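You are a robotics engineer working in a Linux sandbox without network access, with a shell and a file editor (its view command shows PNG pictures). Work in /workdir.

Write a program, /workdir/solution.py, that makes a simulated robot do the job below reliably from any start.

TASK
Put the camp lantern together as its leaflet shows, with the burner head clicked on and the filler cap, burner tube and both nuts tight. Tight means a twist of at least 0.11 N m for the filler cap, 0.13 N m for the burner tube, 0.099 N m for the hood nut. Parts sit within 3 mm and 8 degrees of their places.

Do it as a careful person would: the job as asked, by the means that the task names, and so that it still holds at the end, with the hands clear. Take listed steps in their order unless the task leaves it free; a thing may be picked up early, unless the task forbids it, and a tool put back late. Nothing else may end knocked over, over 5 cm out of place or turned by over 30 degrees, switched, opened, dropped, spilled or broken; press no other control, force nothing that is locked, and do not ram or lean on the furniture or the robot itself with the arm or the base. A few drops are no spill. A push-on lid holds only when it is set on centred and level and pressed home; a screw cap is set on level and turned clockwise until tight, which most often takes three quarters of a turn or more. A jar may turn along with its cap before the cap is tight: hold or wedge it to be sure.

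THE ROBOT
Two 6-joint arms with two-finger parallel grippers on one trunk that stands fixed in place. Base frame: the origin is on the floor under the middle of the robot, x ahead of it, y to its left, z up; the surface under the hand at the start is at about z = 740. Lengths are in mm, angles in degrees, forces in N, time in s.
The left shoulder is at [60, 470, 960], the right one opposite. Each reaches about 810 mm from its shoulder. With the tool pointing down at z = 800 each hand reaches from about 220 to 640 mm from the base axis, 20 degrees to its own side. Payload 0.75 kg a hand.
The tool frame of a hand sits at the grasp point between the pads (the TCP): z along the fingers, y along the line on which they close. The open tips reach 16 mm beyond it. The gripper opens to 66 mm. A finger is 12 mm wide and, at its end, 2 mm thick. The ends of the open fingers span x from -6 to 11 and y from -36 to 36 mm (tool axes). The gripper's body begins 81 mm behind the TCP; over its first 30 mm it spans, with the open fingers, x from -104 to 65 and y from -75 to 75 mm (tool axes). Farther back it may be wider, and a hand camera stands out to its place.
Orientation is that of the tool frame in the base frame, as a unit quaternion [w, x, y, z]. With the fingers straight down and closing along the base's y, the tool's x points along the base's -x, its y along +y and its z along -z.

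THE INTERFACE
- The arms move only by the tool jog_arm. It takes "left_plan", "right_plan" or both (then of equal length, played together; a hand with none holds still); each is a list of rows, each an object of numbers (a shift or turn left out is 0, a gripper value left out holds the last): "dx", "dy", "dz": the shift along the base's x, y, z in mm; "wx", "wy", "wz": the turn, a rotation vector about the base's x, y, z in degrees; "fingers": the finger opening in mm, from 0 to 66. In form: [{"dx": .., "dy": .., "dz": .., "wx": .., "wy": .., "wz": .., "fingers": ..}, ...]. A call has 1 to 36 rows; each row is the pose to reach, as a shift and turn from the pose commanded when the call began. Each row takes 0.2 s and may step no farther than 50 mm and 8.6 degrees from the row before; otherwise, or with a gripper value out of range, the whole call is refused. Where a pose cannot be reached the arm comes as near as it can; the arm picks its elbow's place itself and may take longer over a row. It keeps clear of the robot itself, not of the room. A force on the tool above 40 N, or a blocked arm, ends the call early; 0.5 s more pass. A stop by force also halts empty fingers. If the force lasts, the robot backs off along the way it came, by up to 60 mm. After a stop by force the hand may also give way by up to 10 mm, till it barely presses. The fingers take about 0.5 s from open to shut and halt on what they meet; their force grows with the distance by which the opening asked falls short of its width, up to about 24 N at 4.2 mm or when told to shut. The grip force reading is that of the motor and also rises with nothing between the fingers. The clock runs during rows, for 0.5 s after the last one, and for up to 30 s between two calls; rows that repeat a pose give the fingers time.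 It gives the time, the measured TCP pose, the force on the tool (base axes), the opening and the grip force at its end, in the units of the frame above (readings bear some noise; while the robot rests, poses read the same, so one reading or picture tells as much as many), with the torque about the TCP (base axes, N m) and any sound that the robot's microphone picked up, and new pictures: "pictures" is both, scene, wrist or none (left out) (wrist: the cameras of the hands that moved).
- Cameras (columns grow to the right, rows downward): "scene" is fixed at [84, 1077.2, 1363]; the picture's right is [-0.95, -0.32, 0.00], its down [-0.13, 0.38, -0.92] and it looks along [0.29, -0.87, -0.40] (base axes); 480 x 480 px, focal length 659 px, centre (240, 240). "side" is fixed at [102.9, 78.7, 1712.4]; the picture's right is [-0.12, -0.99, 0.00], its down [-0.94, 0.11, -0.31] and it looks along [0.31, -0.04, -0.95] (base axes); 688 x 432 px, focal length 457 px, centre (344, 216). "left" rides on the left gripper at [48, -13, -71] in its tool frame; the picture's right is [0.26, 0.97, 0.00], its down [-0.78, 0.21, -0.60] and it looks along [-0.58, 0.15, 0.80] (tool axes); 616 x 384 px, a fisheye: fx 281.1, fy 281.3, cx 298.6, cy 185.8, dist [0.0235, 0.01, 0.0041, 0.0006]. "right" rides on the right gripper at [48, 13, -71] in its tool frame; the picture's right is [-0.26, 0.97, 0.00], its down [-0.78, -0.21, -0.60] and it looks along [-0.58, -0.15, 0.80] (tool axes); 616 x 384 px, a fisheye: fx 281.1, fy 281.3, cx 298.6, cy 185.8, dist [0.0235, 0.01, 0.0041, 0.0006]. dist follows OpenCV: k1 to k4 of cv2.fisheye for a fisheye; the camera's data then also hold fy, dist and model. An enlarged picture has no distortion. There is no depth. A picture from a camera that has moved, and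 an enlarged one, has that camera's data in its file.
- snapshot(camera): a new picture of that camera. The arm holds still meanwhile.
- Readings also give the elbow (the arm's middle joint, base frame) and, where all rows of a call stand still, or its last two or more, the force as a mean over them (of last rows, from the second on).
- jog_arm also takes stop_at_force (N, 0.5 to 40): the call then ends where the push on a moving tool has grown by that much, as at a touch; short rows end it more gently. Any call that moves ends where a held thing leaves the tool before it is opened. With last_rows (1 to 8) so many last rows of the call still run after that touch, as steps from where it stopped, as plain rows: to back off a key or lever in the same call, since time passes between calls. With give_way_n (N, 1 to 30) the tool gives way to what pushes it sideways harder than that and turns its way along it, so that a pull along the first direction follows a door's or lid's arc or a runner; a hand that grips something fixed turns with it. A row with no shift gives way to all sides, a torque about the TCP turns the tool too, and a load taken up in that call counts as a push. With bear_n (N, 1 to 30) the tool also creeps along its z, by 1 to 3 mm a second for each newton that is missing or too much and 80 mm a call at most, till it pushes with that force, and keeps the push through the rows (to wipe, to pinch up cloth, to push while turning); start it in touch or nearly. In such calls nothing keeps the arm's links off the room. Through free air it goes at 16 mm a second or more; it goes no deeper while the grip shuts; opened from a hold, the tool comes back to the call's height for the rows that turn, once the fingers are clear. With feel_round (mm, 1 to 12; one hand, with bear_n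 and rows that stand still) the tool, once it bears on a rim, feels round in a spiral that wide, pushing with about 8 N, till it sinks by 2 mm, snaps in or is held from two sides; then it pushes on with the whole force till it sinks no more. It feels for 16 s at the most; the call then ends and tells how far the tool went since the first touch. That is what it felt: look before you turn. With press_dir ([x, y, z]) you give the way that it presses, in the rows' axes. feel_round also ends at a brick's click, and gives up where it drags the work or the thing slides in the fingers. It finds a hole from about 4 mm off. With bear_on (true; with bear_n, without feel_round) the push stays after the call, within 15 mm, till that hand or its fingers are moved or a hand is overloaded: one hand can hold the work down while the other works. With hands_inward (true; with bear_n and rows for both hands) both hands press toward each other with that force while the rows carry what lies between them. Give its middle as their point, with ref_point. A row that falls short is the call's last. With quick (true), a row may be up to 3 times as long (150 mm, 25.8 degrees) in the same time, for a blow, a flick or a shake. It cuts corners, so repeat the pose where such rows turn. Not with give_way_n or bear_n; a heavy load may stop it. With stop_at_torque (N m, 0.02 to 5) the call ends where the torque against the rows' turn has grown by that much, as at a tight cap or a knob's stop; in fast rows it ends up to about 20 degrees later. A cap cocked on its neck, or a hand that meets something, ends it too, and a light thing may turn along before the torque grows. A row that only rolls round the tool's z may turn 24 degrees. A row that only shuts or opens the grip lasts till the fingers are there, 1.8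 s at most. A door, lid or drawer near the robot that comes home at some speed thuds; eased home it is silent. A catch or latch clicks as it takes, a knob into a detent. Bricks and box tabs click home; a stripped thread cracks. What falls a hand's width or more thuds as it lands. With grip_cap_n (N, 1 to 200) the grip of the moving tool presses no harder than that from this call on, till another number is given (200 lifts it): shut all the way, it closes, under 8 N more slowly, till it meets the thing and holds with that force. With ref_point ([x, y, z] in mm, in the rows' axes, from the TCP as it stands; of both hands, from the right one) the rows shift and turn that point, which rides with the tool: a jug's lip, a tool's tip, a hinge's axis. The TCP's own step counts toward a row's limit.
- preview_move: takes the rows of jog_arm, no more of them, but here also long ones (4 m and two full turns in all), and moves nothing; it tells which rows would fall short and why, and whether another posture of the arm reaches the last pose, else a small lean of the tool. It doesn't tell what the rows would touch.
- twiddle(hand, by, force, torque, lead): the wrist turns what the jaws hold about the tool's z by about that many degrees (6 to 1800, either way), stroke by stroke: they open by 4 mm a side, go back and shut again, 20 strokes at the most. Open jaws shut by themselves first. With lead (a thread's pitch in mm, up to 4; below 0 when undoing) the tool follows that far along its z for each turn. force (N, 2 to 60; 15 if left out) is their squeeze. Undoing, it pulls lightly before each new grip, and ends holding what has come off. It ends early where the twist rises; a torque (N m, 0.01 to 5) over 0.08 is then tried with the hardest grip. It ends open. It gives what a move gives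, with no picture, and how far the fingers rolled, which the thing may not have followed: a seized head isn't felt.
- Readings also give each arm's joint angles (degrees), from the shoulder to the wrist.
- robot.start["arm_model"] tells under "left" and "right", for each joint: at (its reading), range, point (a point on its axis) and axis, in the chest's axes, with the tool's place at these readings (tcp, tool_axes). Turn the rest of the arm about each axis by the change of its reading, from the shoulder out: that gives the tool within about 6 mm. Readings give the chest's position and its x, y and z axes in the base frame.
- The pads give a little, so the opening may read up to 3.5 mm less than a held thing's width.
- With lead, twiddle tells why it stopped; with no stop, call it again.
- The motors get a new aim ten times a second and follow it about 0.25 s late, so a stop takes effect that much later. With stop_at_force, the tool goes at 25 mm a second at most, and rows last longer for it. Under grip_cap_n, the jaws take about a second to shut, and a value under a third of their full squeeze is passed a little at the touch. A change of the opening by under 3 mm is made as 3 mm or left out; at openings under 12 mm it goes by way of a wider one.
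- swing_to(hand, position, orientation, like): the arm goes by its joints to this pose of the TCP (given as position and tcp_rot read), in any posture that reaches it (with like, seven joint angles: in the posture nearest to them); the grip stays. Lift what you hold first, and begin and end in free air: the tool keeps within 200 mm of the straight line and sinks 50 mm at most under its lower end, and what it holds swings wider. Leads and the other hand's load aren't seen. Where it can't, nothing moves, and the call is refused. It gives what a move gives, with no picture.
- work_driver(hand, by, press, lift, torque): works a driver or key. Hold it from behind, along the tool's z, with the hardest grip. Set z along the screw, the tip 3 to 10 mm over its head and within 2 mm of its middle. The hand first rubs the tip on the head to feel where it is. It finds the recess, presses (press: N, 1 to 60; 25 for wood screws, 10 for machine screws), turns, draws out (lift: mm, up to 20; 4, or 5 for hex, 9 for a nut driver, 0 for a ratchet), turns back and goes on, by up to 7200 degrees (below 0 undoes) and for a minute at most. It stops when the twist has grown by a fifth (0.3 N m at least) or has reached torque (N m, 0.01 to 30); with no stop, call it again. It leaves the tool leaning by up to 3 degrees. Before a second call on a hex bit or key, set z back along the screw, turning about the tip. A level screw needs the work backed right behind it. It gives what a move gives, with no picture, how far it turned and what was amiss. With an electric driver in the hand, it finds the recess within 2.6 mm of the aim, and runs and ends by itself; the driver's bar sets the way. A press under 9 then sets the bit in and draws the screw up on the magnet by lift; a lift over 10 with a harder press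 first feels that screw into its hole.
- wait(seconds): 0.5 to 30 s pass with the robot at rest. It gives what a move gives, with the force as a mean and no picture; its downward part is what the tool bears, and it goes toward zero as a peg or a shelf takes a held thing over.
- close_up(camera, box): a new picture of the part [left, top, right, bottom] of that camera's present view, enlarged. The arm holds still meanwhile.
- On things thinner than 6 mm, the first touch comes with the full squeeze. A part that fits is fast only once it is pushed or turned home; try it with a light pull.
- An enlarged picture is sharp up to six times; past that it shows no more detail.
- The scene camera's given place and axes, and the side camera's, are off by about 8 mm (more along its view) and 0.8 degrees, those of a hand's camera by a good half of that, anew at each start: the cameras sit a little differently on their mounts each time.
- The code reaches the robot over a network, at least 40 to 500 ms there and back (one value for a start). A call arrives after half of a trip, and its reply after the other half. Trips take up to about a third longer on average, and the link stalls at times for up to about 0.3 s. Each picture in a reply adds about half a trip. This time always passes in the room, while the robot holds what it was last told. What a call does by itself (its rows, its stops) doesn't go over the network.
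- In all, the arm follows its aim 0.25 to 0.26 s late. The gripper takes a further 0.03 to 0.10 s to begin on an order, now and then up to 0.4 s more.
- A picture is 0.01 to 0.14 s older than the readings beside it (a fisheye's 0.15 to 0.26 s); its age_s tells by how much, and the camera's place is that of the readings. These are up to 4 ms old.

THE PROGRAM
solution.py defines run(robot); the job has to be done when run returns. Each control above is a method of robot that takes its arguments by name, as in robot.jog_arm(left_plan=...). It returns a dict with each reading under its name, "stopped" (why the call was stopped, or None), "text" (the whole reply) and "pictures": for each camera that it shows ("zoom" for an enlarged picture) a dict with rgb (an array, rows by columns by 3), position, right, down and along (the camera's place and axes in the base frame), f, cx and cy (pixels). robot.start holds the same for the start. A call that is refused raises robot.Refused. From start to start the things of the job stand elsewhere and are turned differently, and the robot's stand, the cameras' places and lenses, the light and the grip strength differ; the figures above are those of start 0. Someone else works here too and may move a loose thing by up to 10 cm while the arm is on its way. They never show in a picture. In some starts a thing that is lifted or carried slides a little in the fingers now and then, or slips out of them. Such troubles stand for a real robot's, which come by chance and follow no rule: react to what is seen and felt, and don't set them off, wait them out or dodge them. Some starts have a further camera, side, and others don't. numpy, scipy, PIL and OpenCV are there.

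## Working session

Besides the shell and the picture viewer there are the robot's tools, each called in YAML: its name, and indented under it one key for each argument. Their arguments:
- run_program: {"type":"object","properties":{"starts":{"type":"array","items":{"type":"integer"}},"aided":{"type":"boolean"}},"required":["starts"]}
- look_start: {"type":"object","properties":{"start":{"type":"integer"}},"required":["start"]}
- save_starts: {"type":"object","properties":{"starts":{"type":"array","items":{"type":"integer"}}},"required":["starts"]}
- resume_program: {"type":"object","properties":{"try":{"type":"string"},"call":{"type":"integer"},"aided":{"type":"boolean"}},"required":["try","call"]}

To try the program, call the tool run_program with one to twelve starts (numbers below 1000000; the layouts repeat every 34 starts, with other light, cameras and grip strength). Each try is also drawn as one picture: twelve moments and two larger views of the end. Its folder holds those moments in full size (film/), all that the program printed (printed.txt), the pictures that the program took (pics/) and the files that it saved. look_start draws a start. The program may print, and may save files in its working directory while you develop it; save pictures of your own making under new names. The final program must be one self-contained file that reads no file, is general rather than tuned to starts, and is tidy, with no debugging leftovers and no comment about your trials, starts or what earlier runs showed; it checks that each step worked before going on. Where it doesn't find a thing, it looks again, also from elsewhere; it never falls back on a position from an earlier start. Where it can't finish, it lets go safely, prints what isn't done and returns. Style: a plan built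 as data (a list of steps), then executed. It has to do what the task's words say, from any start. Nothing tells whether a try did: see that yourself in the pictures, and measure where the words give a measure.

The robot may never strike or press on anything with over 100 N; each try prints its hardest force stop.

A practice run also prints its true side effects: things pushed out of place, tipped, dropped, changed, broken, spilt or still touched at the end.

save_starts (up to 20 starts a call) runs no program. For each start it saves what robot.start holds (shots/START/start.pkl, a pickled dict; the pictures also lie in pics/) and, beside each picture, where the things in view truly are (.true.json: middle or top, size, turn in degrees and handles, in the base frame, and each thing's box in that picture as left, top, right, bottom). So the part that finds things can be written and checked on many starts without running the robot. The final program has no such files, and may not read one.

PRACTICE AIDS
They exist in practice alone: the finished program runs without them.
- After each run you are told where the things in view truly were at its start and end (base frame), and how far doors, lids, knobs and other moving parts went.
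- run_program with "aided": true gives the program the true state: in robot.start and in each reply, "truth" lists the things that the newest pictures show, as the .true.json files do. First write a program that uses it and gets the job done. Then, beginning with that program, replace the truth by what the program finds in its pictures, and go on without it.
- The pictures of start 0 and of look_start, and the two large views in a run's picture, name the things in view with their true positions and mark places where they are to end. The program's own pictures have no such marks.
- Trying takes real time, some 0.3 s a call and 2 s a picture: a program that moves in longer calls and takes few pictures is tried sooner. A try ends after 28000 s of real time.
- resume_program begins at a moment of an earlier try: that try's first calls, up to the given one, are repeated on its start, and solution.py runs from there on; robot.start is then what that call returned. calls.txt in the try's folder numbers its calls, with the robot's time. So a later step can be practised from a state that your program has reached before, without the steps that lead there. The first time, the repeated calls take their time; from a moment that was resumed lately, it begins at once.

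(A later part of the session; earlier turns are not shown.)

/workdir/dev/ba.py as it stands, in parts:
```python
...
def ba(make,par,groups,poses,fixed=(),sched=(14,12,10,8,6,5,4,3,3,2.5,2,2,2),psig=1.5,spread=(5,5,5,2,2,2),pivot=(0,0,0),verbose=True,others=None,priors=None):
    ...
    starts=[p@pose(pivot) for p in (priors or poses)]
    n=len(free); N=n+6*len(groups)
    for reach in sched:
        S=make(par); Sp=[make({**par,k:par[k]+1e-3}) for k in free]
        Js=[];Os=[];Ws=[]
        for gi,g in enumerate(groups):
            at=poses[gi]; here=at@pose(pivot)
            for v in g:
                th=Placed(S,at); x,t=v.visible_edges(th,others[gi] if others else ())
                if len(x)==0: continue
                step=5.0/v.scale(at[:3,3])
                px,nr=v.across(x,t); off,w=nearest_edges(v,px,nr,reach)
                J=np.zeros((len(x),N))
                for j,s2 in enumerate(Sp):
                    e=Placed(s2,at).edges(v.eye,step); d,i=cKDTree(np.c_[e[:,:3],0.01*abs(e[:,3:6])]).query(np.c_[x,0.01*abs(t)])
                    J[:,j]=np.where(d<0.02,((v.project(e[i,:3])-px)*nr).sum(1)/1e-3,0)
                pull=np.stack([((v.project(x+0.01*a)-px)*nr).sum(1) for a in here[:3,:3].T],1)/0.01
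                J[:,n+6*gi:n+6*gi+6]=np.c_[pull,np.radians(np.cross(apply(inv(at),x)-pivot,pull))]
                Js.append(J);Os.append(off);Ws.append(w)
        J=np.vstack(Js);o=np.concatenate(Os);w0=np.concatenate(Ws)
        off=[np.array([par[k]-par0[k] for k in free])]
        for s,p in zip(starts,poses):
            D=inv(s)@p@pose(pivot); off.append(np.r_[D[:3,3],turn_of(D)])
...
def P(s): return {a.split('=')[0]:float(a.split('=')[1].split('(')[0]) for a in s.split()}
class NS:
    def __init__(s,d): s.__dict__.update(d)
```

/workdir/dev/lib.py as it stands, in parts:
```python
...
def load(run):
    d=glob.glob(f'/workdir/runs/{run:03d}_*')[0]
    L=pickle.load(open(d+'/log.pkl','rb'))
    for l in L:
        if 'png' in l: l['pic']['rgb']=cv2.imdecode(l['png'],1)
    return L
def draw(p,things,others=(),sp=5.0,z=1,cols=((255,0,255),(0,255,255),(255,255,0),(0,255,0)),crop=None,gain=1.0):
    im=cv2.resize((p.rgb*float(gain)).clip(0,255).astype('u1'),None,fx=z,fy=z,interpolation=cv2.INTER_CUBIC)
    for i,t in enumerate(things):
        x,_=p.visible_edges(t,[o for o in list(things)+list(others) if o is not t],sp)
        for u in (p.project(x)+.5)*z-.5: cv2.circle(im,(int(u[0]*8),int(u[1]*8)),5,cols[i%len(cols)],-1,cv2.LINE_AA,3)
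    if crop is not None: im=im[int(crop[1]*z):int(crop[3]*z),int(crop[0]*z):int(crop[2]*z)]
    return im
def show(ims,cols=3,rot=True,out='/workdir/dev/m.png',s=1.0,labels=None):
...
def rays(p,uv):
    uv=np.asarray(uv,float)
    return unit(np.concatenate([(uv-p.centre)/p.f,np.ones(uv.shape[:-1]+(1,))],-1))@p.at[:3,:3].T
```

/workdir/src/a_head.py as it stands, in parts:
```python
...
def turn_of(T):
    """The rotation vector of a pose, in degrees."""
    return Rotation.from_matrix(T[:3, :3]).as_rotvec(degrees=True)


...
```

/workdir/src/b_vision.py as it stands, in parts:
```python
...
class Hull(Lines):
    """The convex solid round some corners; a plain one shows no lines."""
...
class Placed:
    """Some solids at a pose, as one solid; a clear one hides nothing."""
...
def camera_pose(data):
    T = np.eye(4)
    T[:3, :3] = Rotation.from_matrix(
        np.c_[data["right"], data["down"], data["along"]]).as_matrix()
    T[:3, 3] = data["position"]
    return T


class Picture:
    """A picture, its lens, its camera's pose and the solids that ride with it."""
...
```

View /workdir/dev/m.png

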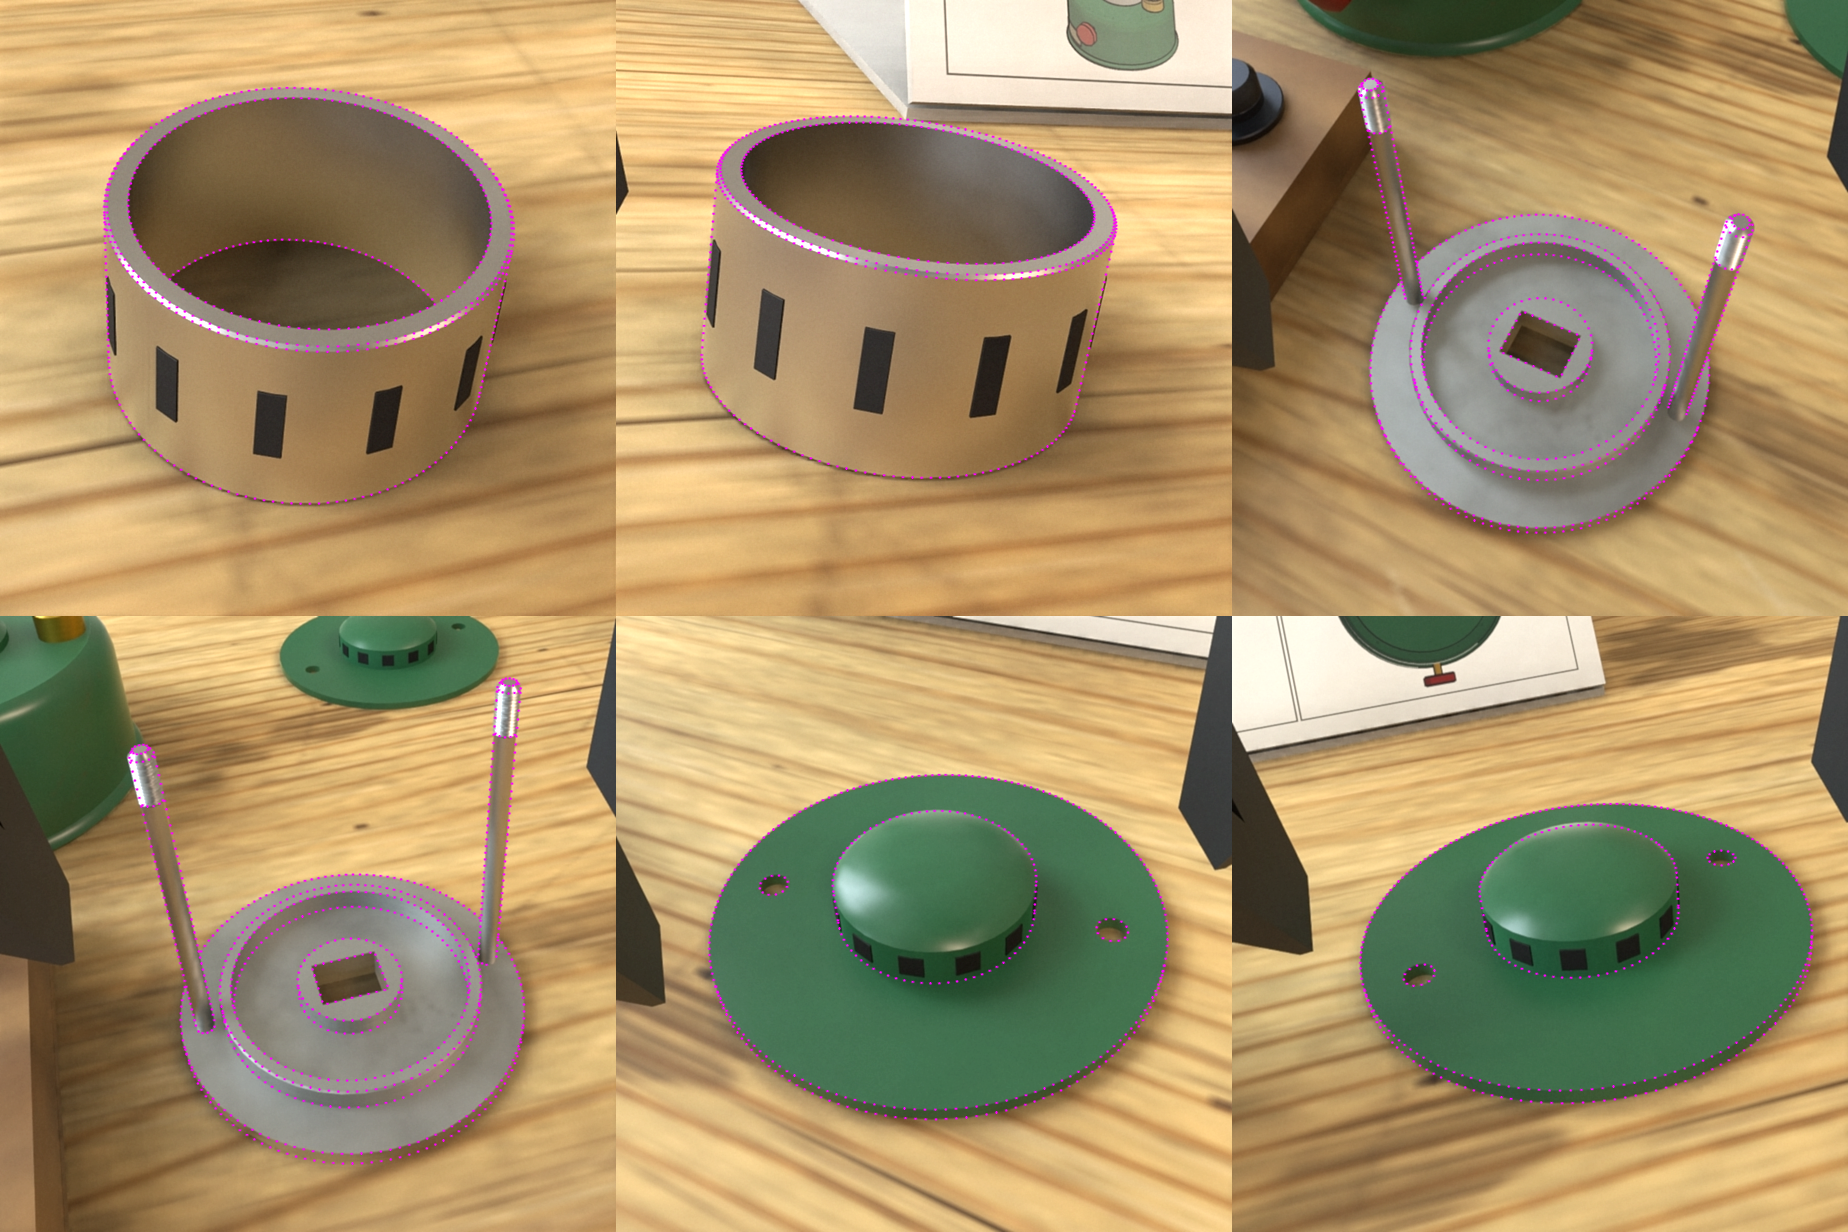

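```bash
cd /workdir/dev; python3 - <<'E'
import re
s=open('ba.py').read()
s=s.replace("th=Placed(S,at);","th=Placed(S(v) if callable(S) else S,at);").replace("e=Placed(s2,at)","e=Placed(s2(v) if callable(s2) else s2,at)")
open('ba.py','w').write(s)
E
cat > t3.py <<'E'
from ba import *
L=load(8)
def tool(r,h):
    q=r[h+'_tcp_rot'];T=np.eye(4);T[:3,:3]=Rotation.from_quat([*q[1:],q[0]]).as_matrix();T[:3,3]=r[h+'_position'];return T
own=[l for l in L if l['tag']=='own']
V=[]
for l in own:
    p=Picture(l['pic'],inv(tool(l['r'],l['h']))@camera_pose(l['pic']));p.gap=l['r'][l['h']+'_finger_gap'];V.append(p);print(p.gap,p.eye,turn_of(p.at))
def tri(obs):
    A=[];b=[]
    for v,sg,uv in obs:
        d=rays(v,np.array(uv)/0.7);e=v.eye-np.array([0,sg*v.gap/2,0]);M=np.eye(3)-np.outer(d,d);A.append(M);b.append(M@e)
    return np.linalg.lstsq(np.vstack(A),np.concatenate(b),rcond=None)[0]
print('front',tri([(V[0],-1,(96,140)),(V[1],-1,(135,150)),(V[2],-1,(169,159))]),tri([(V[0],1,(315,197)),(V[1],1,(283,188)),(V[2],1,(251,180))]))
print('back',tri([(V[0],-1,(96,174)),(V[1],-1,(134,181)),(V[2],-1,(167,188))]),tri([(V[0],1,(303,228)),(V[1],1,(270,217)),(V[2],1,(240,208))]))
print('notch',tri([(V[0],-1,(68,187)),(V[1],-1,(114,197)),(V[2],-1,(153,207))]),tri([(V[0],1,(326,246)),(V[1],1,(288,238)),(V[2],1,(254,230))]))
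def fing(d):
    p=NS(d)
    def f(v):
        out=[]
        for s in(1,-1):
            g=v.gap/2; z=p.zt-40
            pts=[(p.xf,g+p.y0,p.zt),(p.xb,g+p.y0,p.zt),(p.xf,g+p.y0+p.t,p.zt),(p.xb,g+p.y0+p.t,p.zt),(p.Xf,g+p.yi,z),(p.Xb,g+p.yi,z),(p.Xf,g+p.yo,z),(p.Xb,g+p.yo,z)]
            pts=np.array(pts)*(1,s,1); H=Hull(pts); k=(H.ends[:,:,2]>z+1).any(1); H.ends=H.ends[k];H.normals=H.normals[k]; out.append(H)
        return out
    return f
par=P('xf=6 xb=-3 y0=0 t=1.2 zt=16 Xf=24 Xb=-12 yi=6 yo=20')
if __name__=='__main__':
    O=[]
    for l in L[8:14]:
        p=Picture(l['pic'],inv(tool(l['r'],'right'))@camera_pose(l['pic']));p.gap=l['r']['right_finger_gap'];O.append(p)
    show([draw(v,[Placed(fing(par)(v))],gain=1.6) for v in (V[0],V[2],V[5],O[0],O[2],O[4])],3,rot=False)
E
python3 t3.py
```

```text
66.0 [ 47.5  -12.31 -70.93] [-31.15 -23.94  72.39]
43.9 [ 47.49 -12.24 -70.92] [-31.08 -23.9   72.38]
24.0 [ 47.29 -12.14 -70.82] [-31.09 -23.96  72.42]
0.0 [ 47.29 -12.06 -70.92] [-31.03 -23.93  72.41]
66.0 [ 48.72  12.41 -71.52] [-25.63 -33.43 100.71]
43.9 [ 48.63  12.46 -71.81] [-25.6  -33.31 100.81]
24.0 [ 48.71  12.34 -71.91] [-25.59 -33.28 100.73]
0.0 [ 48.84  12.52 -71.62] [-25.63 -33.38 100.75]
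front [ 8.53 -3.03 19.7 ] [ 8.7  -1.97 18.27]
back [-0.21 -1.89 17.48] [ 0.8  -3.65 12.96]
notch [ 3.2  -4.02  0.59] [ 2.92 -1.06  0.48]
```

View /workdir/dev/m.png

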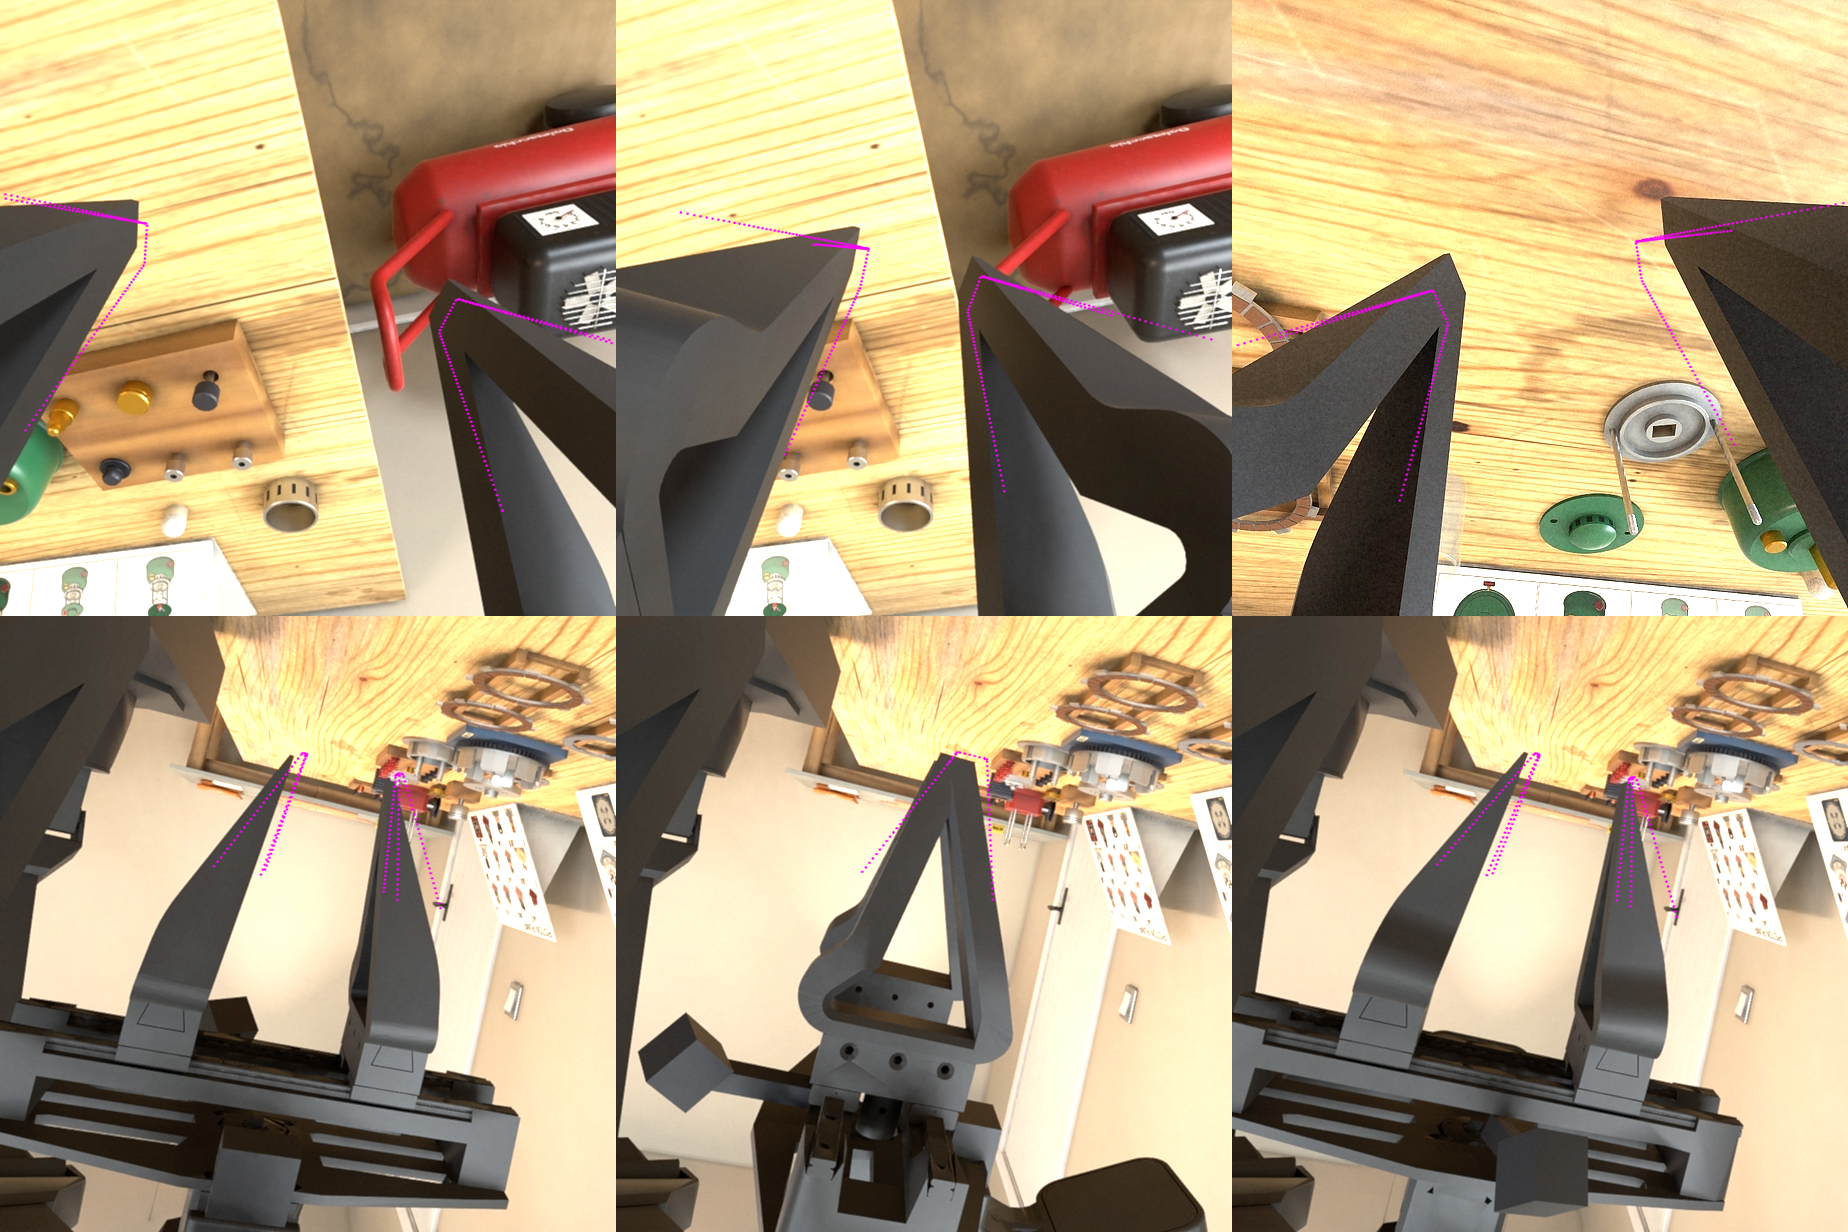

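```bash
cd /workdir; ls; ls src dev runs; wc -l src/* dev/*.py
```

```text
dev
pics
runs
shots
solution.py
src
start0
dev:
an1.py
ba.py
base.py
kin.py
layouts.py
lib.py
ls.py
m.png
m1.png
m2.png
mont.py
shapes0.py
t1.py
t2.py
t3.py

runs:
003_start0
004_start0
005_start0
006_start0
007_start0
008_start23
009_start0

src:
a_head.py
b_vision.py
   62 src/a_head.py
  292 src/b_vision.py
    9 dev/an1.py
   41 dev/ba.py
   58 dev/base.py
   26 dev/kin.py
   31 dev/layouts.py
   29 dev/lib.py
    9 dev/ls.py
   17 dev/mont.py
   48 dev/shapes0.py
   13 dev/t1.py
   16 dev/t2.py
   32 dev/t3.py
  683 total
```

```bash
cd /workdir; cat src/a_head.py src/b_vision.py
```

```text
"""Puts the camp lantern together as its leaflet shows.

Every part is found by fitting the edges of its shape to the hand cameras'
pictures.  The tank is first slid to where both hands reach it from above;
then each part is taken, measured in the fingers, lined up with its seat,
set down and checked.  Lengths are in mm; poses are 4 x 4 matrices.
"""
import cv2
import numpy as np
from scipy.spatial import ConvexHull
from scipy.spatial.transform import Rotation


# ---------------------------------------------------------------- geometry

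def pose(shift=(0, 0, 0), turn=(0, 0, 0)):
    """The pose with this shift and this rotation vector (degrees)."""
    T = np.eye(4)
    T[:3, :3] = Rotation.from_rotvec(np.array(turn, float), degrees=True).as_matrix()
    T[:3, 3] = shift
    return T


def inv(T):
    U = np.eye(4)
    U[:3, :3] = T[:3, :3].T
    U[:3, 3] = -T[:3, :3].T @ T[:3, 3]
    return U


def apply(T, points):
    return np.asarray(points, float) @ T[:3, :3].T + T[:3, 3]


def turn_of(T):
    """The rotation vector of a pose, in degrees."""
    return Rotation.from_matrix(T[:3, :3]).as_rotvec(degrees=True)


def yaw_of(T):
    return np.degrees(np.arctan2(T[1, 0], T[0, 0]))


def tilt_of(T):
    return np.degrees(np.arccos(np.clip(T[2, 2], -1, 1)))


def upright(point, yaw=0.0):
    return pose(point, (0, 0, yaw))


def wrap(angle, period=360.0):
    return (angle + period / 2) % period - period / 2


def norm(v):
    return np.linalg.norm(v, axis=-1)


def unit(v):
    v = np.asarray(v, float)
    return v / np.maximum(norm(v), 1e-12)[..., None]


# ------------------------------------------------------------------ shapes

class Lathe:
    """A turned solid.  Its outline of (r, z) runs with the solid on the left;
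    a third value of 0 marks a corner that shows no line of its own."""

    def __init__(self, outline, at=(0, 0), sides=True):
        self.rz = np.array([p[:2] for p in outline], float)
        self.sharp = np.array([len(p) < 3 and p[0] > 0 for p in outline])
        self.at = np.array([*at, 0.0])
        self.sides = sides
        run = unit(np.diff(self.rz, axis=0))
        self.normal = np.c_[run[:, 1], -run[:, 0]]

    def edges(self, eye, step):
        """Points, tangents and outward normals of the lines seen from eye."""
        eye = eye - self.at
        far, toward = np.hypot(eye[0], eye[1]) + 1e-9, np.arctan2(eye[1], eye[0])
        (r, z), (nr, nz) = self.rz.T, self.normal.T
        closed = np.allclose(self.rz[0], self.rz[-1])
        found = []
        for j in range(len(r) - closed):
            if r[j] <= 0:
                continue
            beside = [k % len(nr) for k in (j - 1, j) if closed or 0 <= k < len(nr)]
            a = np.linspace(0, 2 * np.pi, max(12, int(2 * np.pi * r[j] / step)), False)
            facing = sum(nr[k] * (far * np.cos(a) - r[j]) + nz[k] * (eye[2] - z[j]) > 0
                         for k in beside)
            a = toward + a[facing >= 1 if self.sharp[j] else facing == len(beside) - 1]
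            c, s, one = np.cos(a), np.sin(a), np.ones(len(a))
            n = unit(self.normal[beside].sum(0))
            if self.sharp[j] or len(beside) == 2:
                found.append(np.c_[r[j] * c, r[j] * s, z[j] * one, -s, c, 0 * one,
                                   n[0] * c, n[0] * s, n[1] * one])
        for k in np.flatnonzero((nr > 0.05) & self.sides):
            cos = (r[k] - nz[k] * (eye[2] - z[k]) / nr[k]) / far
            count = int(round(norm(self.rz[k + 1] - self.rz[k]) / step))
            if abs(cos) >= 1 or count == 0:
                continue
            t = (np.arange(count)[:, None] + 0.5) / count
            rr, zz = (self.rz[k] + t * (self.rz[k + 1] - self.rz[k])).T
            for a in (toward + np.arccos(cos), toward - np.arccos(cos)):
                c, s = np.cos(a), np.sin(a)
                rest = [-nz[k] * c, -nz[k] * s, nr[k], nr[k] * c, nr[k] * s, nz[k]]
                found.append(np.c_[rr * c, rr * s, zz, np.tile(rest, (count, 1))])
        found = np.vstack(found + [np.zeros((0, 9))])
        found[:, :3] += self.at
        return found

    def hides(self, points, eye):
        """Whether the solid lies between each point and the eye."""
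        p, d = points - self.at, eye - points
        (r, z), (nr, nz) = self.rz.T, self.normal.T
        level = nr * r[:-1] + nz * z[:-1]
        u, v = level - nz * p[:, 2:], -nz * d[:, 2:]
        a = nr ** 2 * (d[:, :2] ** 2).sum(1)[:, None] - v * v
        b = nr ** 2 * (p[:, :2] * d[:, :2]).sum(1)[:, None] - u * v
        c = nr ** 2 * (p[:, :2] ** 2).sum(1)[:, None] - u * u
        square = b * b - a * c
        a = np.where(abs(a) < 1e-9, 1e-9, a)
        hit = np.zeros(len(p), bool)
        for sign in (-1, 1):
            t = (-b + sign * np.sqrt(np.maximum(square, 0))) / a
            radius = np.hypot(p[:, :1] + t * d[:, :1], p[:, 1:2] + t * d[:, 1:2])
            dr, dz = radius - r[:-1], p[:, 2:] + t * d[:, 2:] - z[:-1]
            along = (nr * dz - nz * dr) / norm(np.diff(self.rz, axis=0))
            hit |= ((t > 0) & (t < 1) & (along >= 0) & (along <= 1)
                    & (abs(nr * dr + nz * dz) < 0.01)).any(1)
        return hit


class Lines:
    """Straight lines on a surface that faces the given way."""

    def __init__(self, ends, normal=(0, 0, 1)):
        self.ends = np.array(ends, float).reshape(-1, 2, 3)
        self.normals = np.broadcast_to(np.array(normal, float), (len(self.ends), 3))

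    def edges(self, eye, step):
        found = [np.zeros((0, 9))]
        for (a, b), n in zip(self.ends, self.normals):
            count = int(round(norm(b - a) / step))
            t = (np.arange(count)[:, None] + 0.5) / max(count, 1)
            found.append(np.c_[a + t * (b - a), np.tile([*unit(b - a), *n], (count, 1))])
        return np.vstack(found)

    def hides(self, points, eye):
        return np.zeros(len(points), bool)


class Hull(Lines):
    """The convex solid round some corners; a plain one shows no lines."""

    def __init__(self, corners, plain=False):
        hull = ConvexHull(corners)
        self.planes = hull.equations
        ends, normals = [], []
        for i, others in enumerate([] if plain else hull.neighbors):
            for k, j in enumerate(others):
                if i < j and self.planes[i, :3] @ self.planes[j, :3] < 0.9:
                    ends.append(hull.points[np.delete(hull.simplices[i], k)])
                    normals.append(unit(self.planes[i, :3] + self.planes[j, :3]))
        super().__init__(ends, np.reshape(normals, (-1, 3)))

    def hides(self, points, eye):
        height = points @ self.planes[:, :3].T + self.planes[:, 3]
        rate = (eye - points) @ self.planes[:, :3].T + 1e-12
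        t = -height / rate
        return (np.where(rate < 0, t, 0).max(1).clip(0)
                < np.where(rate > 0, t, 1).min(1).clip(None, 1))


class Placed:
    """Some solids at a pose, as one solid; a clear one hides nothing."""

    def __init__(self, solids, at=np.eye(4), lines=True, clear=False):
        self.solids, self.at, self.lines, self.clear = solids, at, lines, clear

    def edges(self, eye, step):
        eye = apply(inv(self.at), eye)
        found = [s.edges(eye, step) for s in self.solids if self.lines]
        found = np.vstack(found + [np.zeros((0, 9))]).reshape(-1, 3, 3) @ self.at[:3, :3].T
        found[:, 0] += self.at[:3, 3]
        return found.reshape(-1, 9)

    def hides(self, points, eye):
        back = inv(self.at)
        points, eye = apply(back, points), apply(back, eye)
        hidden = np.zeros(len(points), bool)
        for solid in [] if self.clear else self.solids:
            hidden[~hidden] = solid.hides(points[~hidden], eye)
        return hidden


def box(x, y, z):
    return [(a, b, c) for a in x for b in y for c in z]


# ---------------------------------------------------------------- pictures

def camera_pose(data):
    T = np.eye(4)
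    T[:3, :3] = Rotation.from_matrix(
        np.c_[data["right"], data["down"], data["along"]]).as_matrix()
    T[:3, 3] = data["position"]
    return T


class Picture:
    """A picture, its lens, its camera's pose and the solids that ride with it."""

    def __init__(self, data, at, screens=()):
        self.rgb = np.asarray(data["rgb"])
        self.image = np.sqrt(self.rgb.astype(np.float32) + 8) * 16
        self.f = np.array([data["f"], data.get("fy", data["f"])], float)
        self.centre = np.array([data["cx"], data["cy"]], float) - 0.5
        self.dist = data.get("dist")
        self.at, self.eye, self.screens = at, at[:3, 3], list(screens)
        self.size = np.array(self.rgb.shape[1::-1])

    def project(self, points):
        p = apply(inv(self.at), points)
        if self.dist is None:
            return self.centre + self.f * p[..., :2] / np.maximum(p[..., 2:], 1.0)
        off = np.maximum(norm(p[..., :2]), 1e-9)
        a = np.arctan2(off, p[..., 2])
        bent = a * np.polyval([*self.dist[::-1], 1.0], a * a)
        return self.centre + self.f * p[..., :2] * (bent / off)[..., None]

    def holds(self, pixels, margin=3):
        return ((pixels > margin) & (pixels < self.size - 1 - margin)).all(-1)

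    def scale(self, point):
        """Pixels per mm at a point."""
        return norm(self.project(point + self.at[:3, 0]) - self.project(point))

    def colours(self, pixels, image=None):
        grid = np.asarray(pixels, np.float32).reshape(len(pixels), -1, 2)
        return cv2.remap(self.image if image is None else image, grid, None, cv2.INTER_LINEAR,
                         borderMode=cv2.BORDER_REPLICATE).reshape(*np.shape(pixels)[:-1], -1)

    def visible_edges(self, thing, others=(), spacing=5.0):
        """The points and tangents of a placed thing's lines that this picture shows."""
        e = thing.edges(self.eye, spacing / self.scale(thing.at[:3, 3]))
        e = e[self.holds(self.project(e[:, :3]))]
        for solid in [thing, *others, *self.screens]:
            e = e[~solid.hides(e[:, :3] + 0.12 * e[:, 6:], self.eye)]
        return e[:, :3], e[:, 3:6]

    def across(self, points, tangents):
        """The pixels of points on lines, and the unit normals of these lines there."""
        pixels = self.project(points)
        run = unit(self.project(points + 0.05 * tangents) - pixels)
        return pixels, np.c_[-run[:, 1], run[:, 0]]

    def steps(self, pixels, normals, reach, stride=1.0):
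        """How strongly the colour changes across a line, at offsets along each normal."""
        offsets = np.arange(-reach - 1, reach + 2) * stride
        grid = (pixels[:, None, None] + offsets[:, None, None] * normals[:, None, None]
                + np.array([-2, -1, 0, 1, 2.0])[:, None] * (normals[:, None, None, ::-1] * (1, -1)))
        line = self.colours(grid).mean(2)
        return norm(line[:, 2:] - line[:, :-2])


# ---------------------------------------------------------- fitting shapes

def shift_search(picture, points, tangents, reach):
    """The shift in pixels at which most of the lines lie on edges of the picture."""
    k = max(1.0, reach / 24)
    small = cv2.resize(picture.image, None, fx=1 / k, fy=1 / k, interpolation=cv2.INTER_AREA)
    small = cv2.GaussianBlur(small, (0, 0), 0.7)
    gx, gy = (cv2.Sobel(small, cv2.CV_32F, a, 1 - a) / 4 for a in (1, 0))
    pixels, normals = picture.across(points, tangents)
    way = np.round(np.arctan2(normals[:, 1], normals[:, 0]) / np.pi * 12).astype(int) % 12
    cells = np.round((pixels + 0.5) / k - 0.5).astype(int)
    r = int(np.ceil(reach / k))
    score = np.zeros((2 * r + 1, 2 * r + 1), np.float32)
    for w in np.unique(way):
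        c, s = np.cos(w * np.pi / 12), np.sin(w * np.pi / 12)
        g = np.maximum(norm(c * gx + s * gy) - 1.5 * norm(c * gy - s * gx), 0)
        g = np.pad(cv2.GaussianBlur(g / (g + 14), (0, 0), 0.9), r + 1)
        for x, y in cells[way == w] + 1:
            score += g[y:y + 2 * r + 1, x:x + 2 * r + 1]
    y, x = np.unravel_index(score.argmax(), score.shape)
    return (np.array([x, y]) - r) * k


def nearest_edges(picture, pixels, normals, reach):
    """For each point of a line: the offset of the likeliest edge, and its weight."""
    r = int(np.ceil(reach)) + 1
    g = picture.steps(pixels, normals, r)
    peak = (g[:, 1:-1] >= g[:, :-2]) & (g[:, 1:-1] > g[:, 2:])
    firm = g[:, 1:-1] ** 2 / (g[:, 1:-1] ** 2 + 10.0 ** 2)
    score = peak * firm * np.exp(-0.5 * (np.arange(1 - r, r) / (0.7 * reach)) ** 2)
    best, rows = score.argmax(1), np.arange(len(g))
    a, b, c = (g[rows, best + i] for i in range(3))
    offset = best + 1 - r + (0.5 * (a - c) / np.minimum(a - 2 * b + c, -1e-6)).clip(-0.5, 0.5)
    return offset, firm[rows, best] * peak[rows, best]


class Fit:
    """A fitted pose, the share of its lines that lie on edges, and how many were in view."""

    def __init__(self, at, share=0.0, count=0):
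        self.at, self.share, self.count = at, share, count


def fit(pictures, solids, guess, spread, search=0.0, others=(), pivot=(0, 0, 0)):
    """Moves the solids from the guess till their lines lie on the pictures' edges.
    spread: how far the guess may be off, along and round its axes at the pivot."""
    at, start = guess.copy(), guess @ pose(pivot)
    if search:
        view = pictures[0]
        points, tangents = view.visible_edges(Placed(solids, at), others, 7.0)
        if len(points) < 12:
            return Fit(at)
        middle = points.mean(0)
        shift = shift_search(view, points, tangents, search * view.scale(middle))
        axes = start[:3, :3] * spread[:3]
        J = (view.project(middle + 0.01 * axes.T) - view.project(middle)).T / 0.01
        at[:3, 3] += axes @ np.linalg.pinv(J) @ shift
    for stage, reach in enumerate((9, 7, 6, 5, 4, 3, 3, 2.5, 2, 2, 2)):
        if stage in (0, 3, 7):
            seen = [p.visible_edges(Placed(solids, at), others) for p in pictures]
            seen = [(apply(inv(at), x), t @ at[:3, :3]) for x, t in seen]
        count = sum(len(x) for x, _ in seen)
        if count < 12:
            return Fit(at)
        here = at @ pose(pivot)
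        rows, offsets, weights = [], [], []
        for view, (x, t) in zip(pictures, seen):
            if len(x) == 0:
                continue
            points = apply(at, x)
            pixels, normals = view.across(points, t @ at[:3, :3].T)
            offset, weight = nearest_edges(view, pixels, normals, reach)
            pull = np.stack([((view.project(points + 0.01 * a) - pixels) * normals).sum(1)
                             for a in here[:3, :3].T], 1) / 0.01
            rows.append(np.c_[pull, np.radians(np.cross(x - pivot, pull))])
            offsets.append(offset)
            weights.append(weight)
        J, offset, weight = np.vstack(rows), np.concatenate(offsets), np.concatenate(weights)
        off = inv(start) @ here
        off = np.r_[off[:3, 3], turn_of(off)]
        stiff, move = np.diag(1 / np.array(spread, float) ** 2), np.zeros(6)
        for _ in range(4):
            w = weight / (1 + ((offset - J @ move) / (0.35 * reach)) ** 2) / (1.2 * reach) ** 2
            move = np.linalg.solve(J.T * w @ J + stiff, J.T * w @ offset - stiff @ off)
        at = here @ pose(move[:3], move[3:]) @ pose(np.negative(pivot))
    return Fit(at, float(np.mean(weight * (abs(offset - J @ move) < 1.5))), count)
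```

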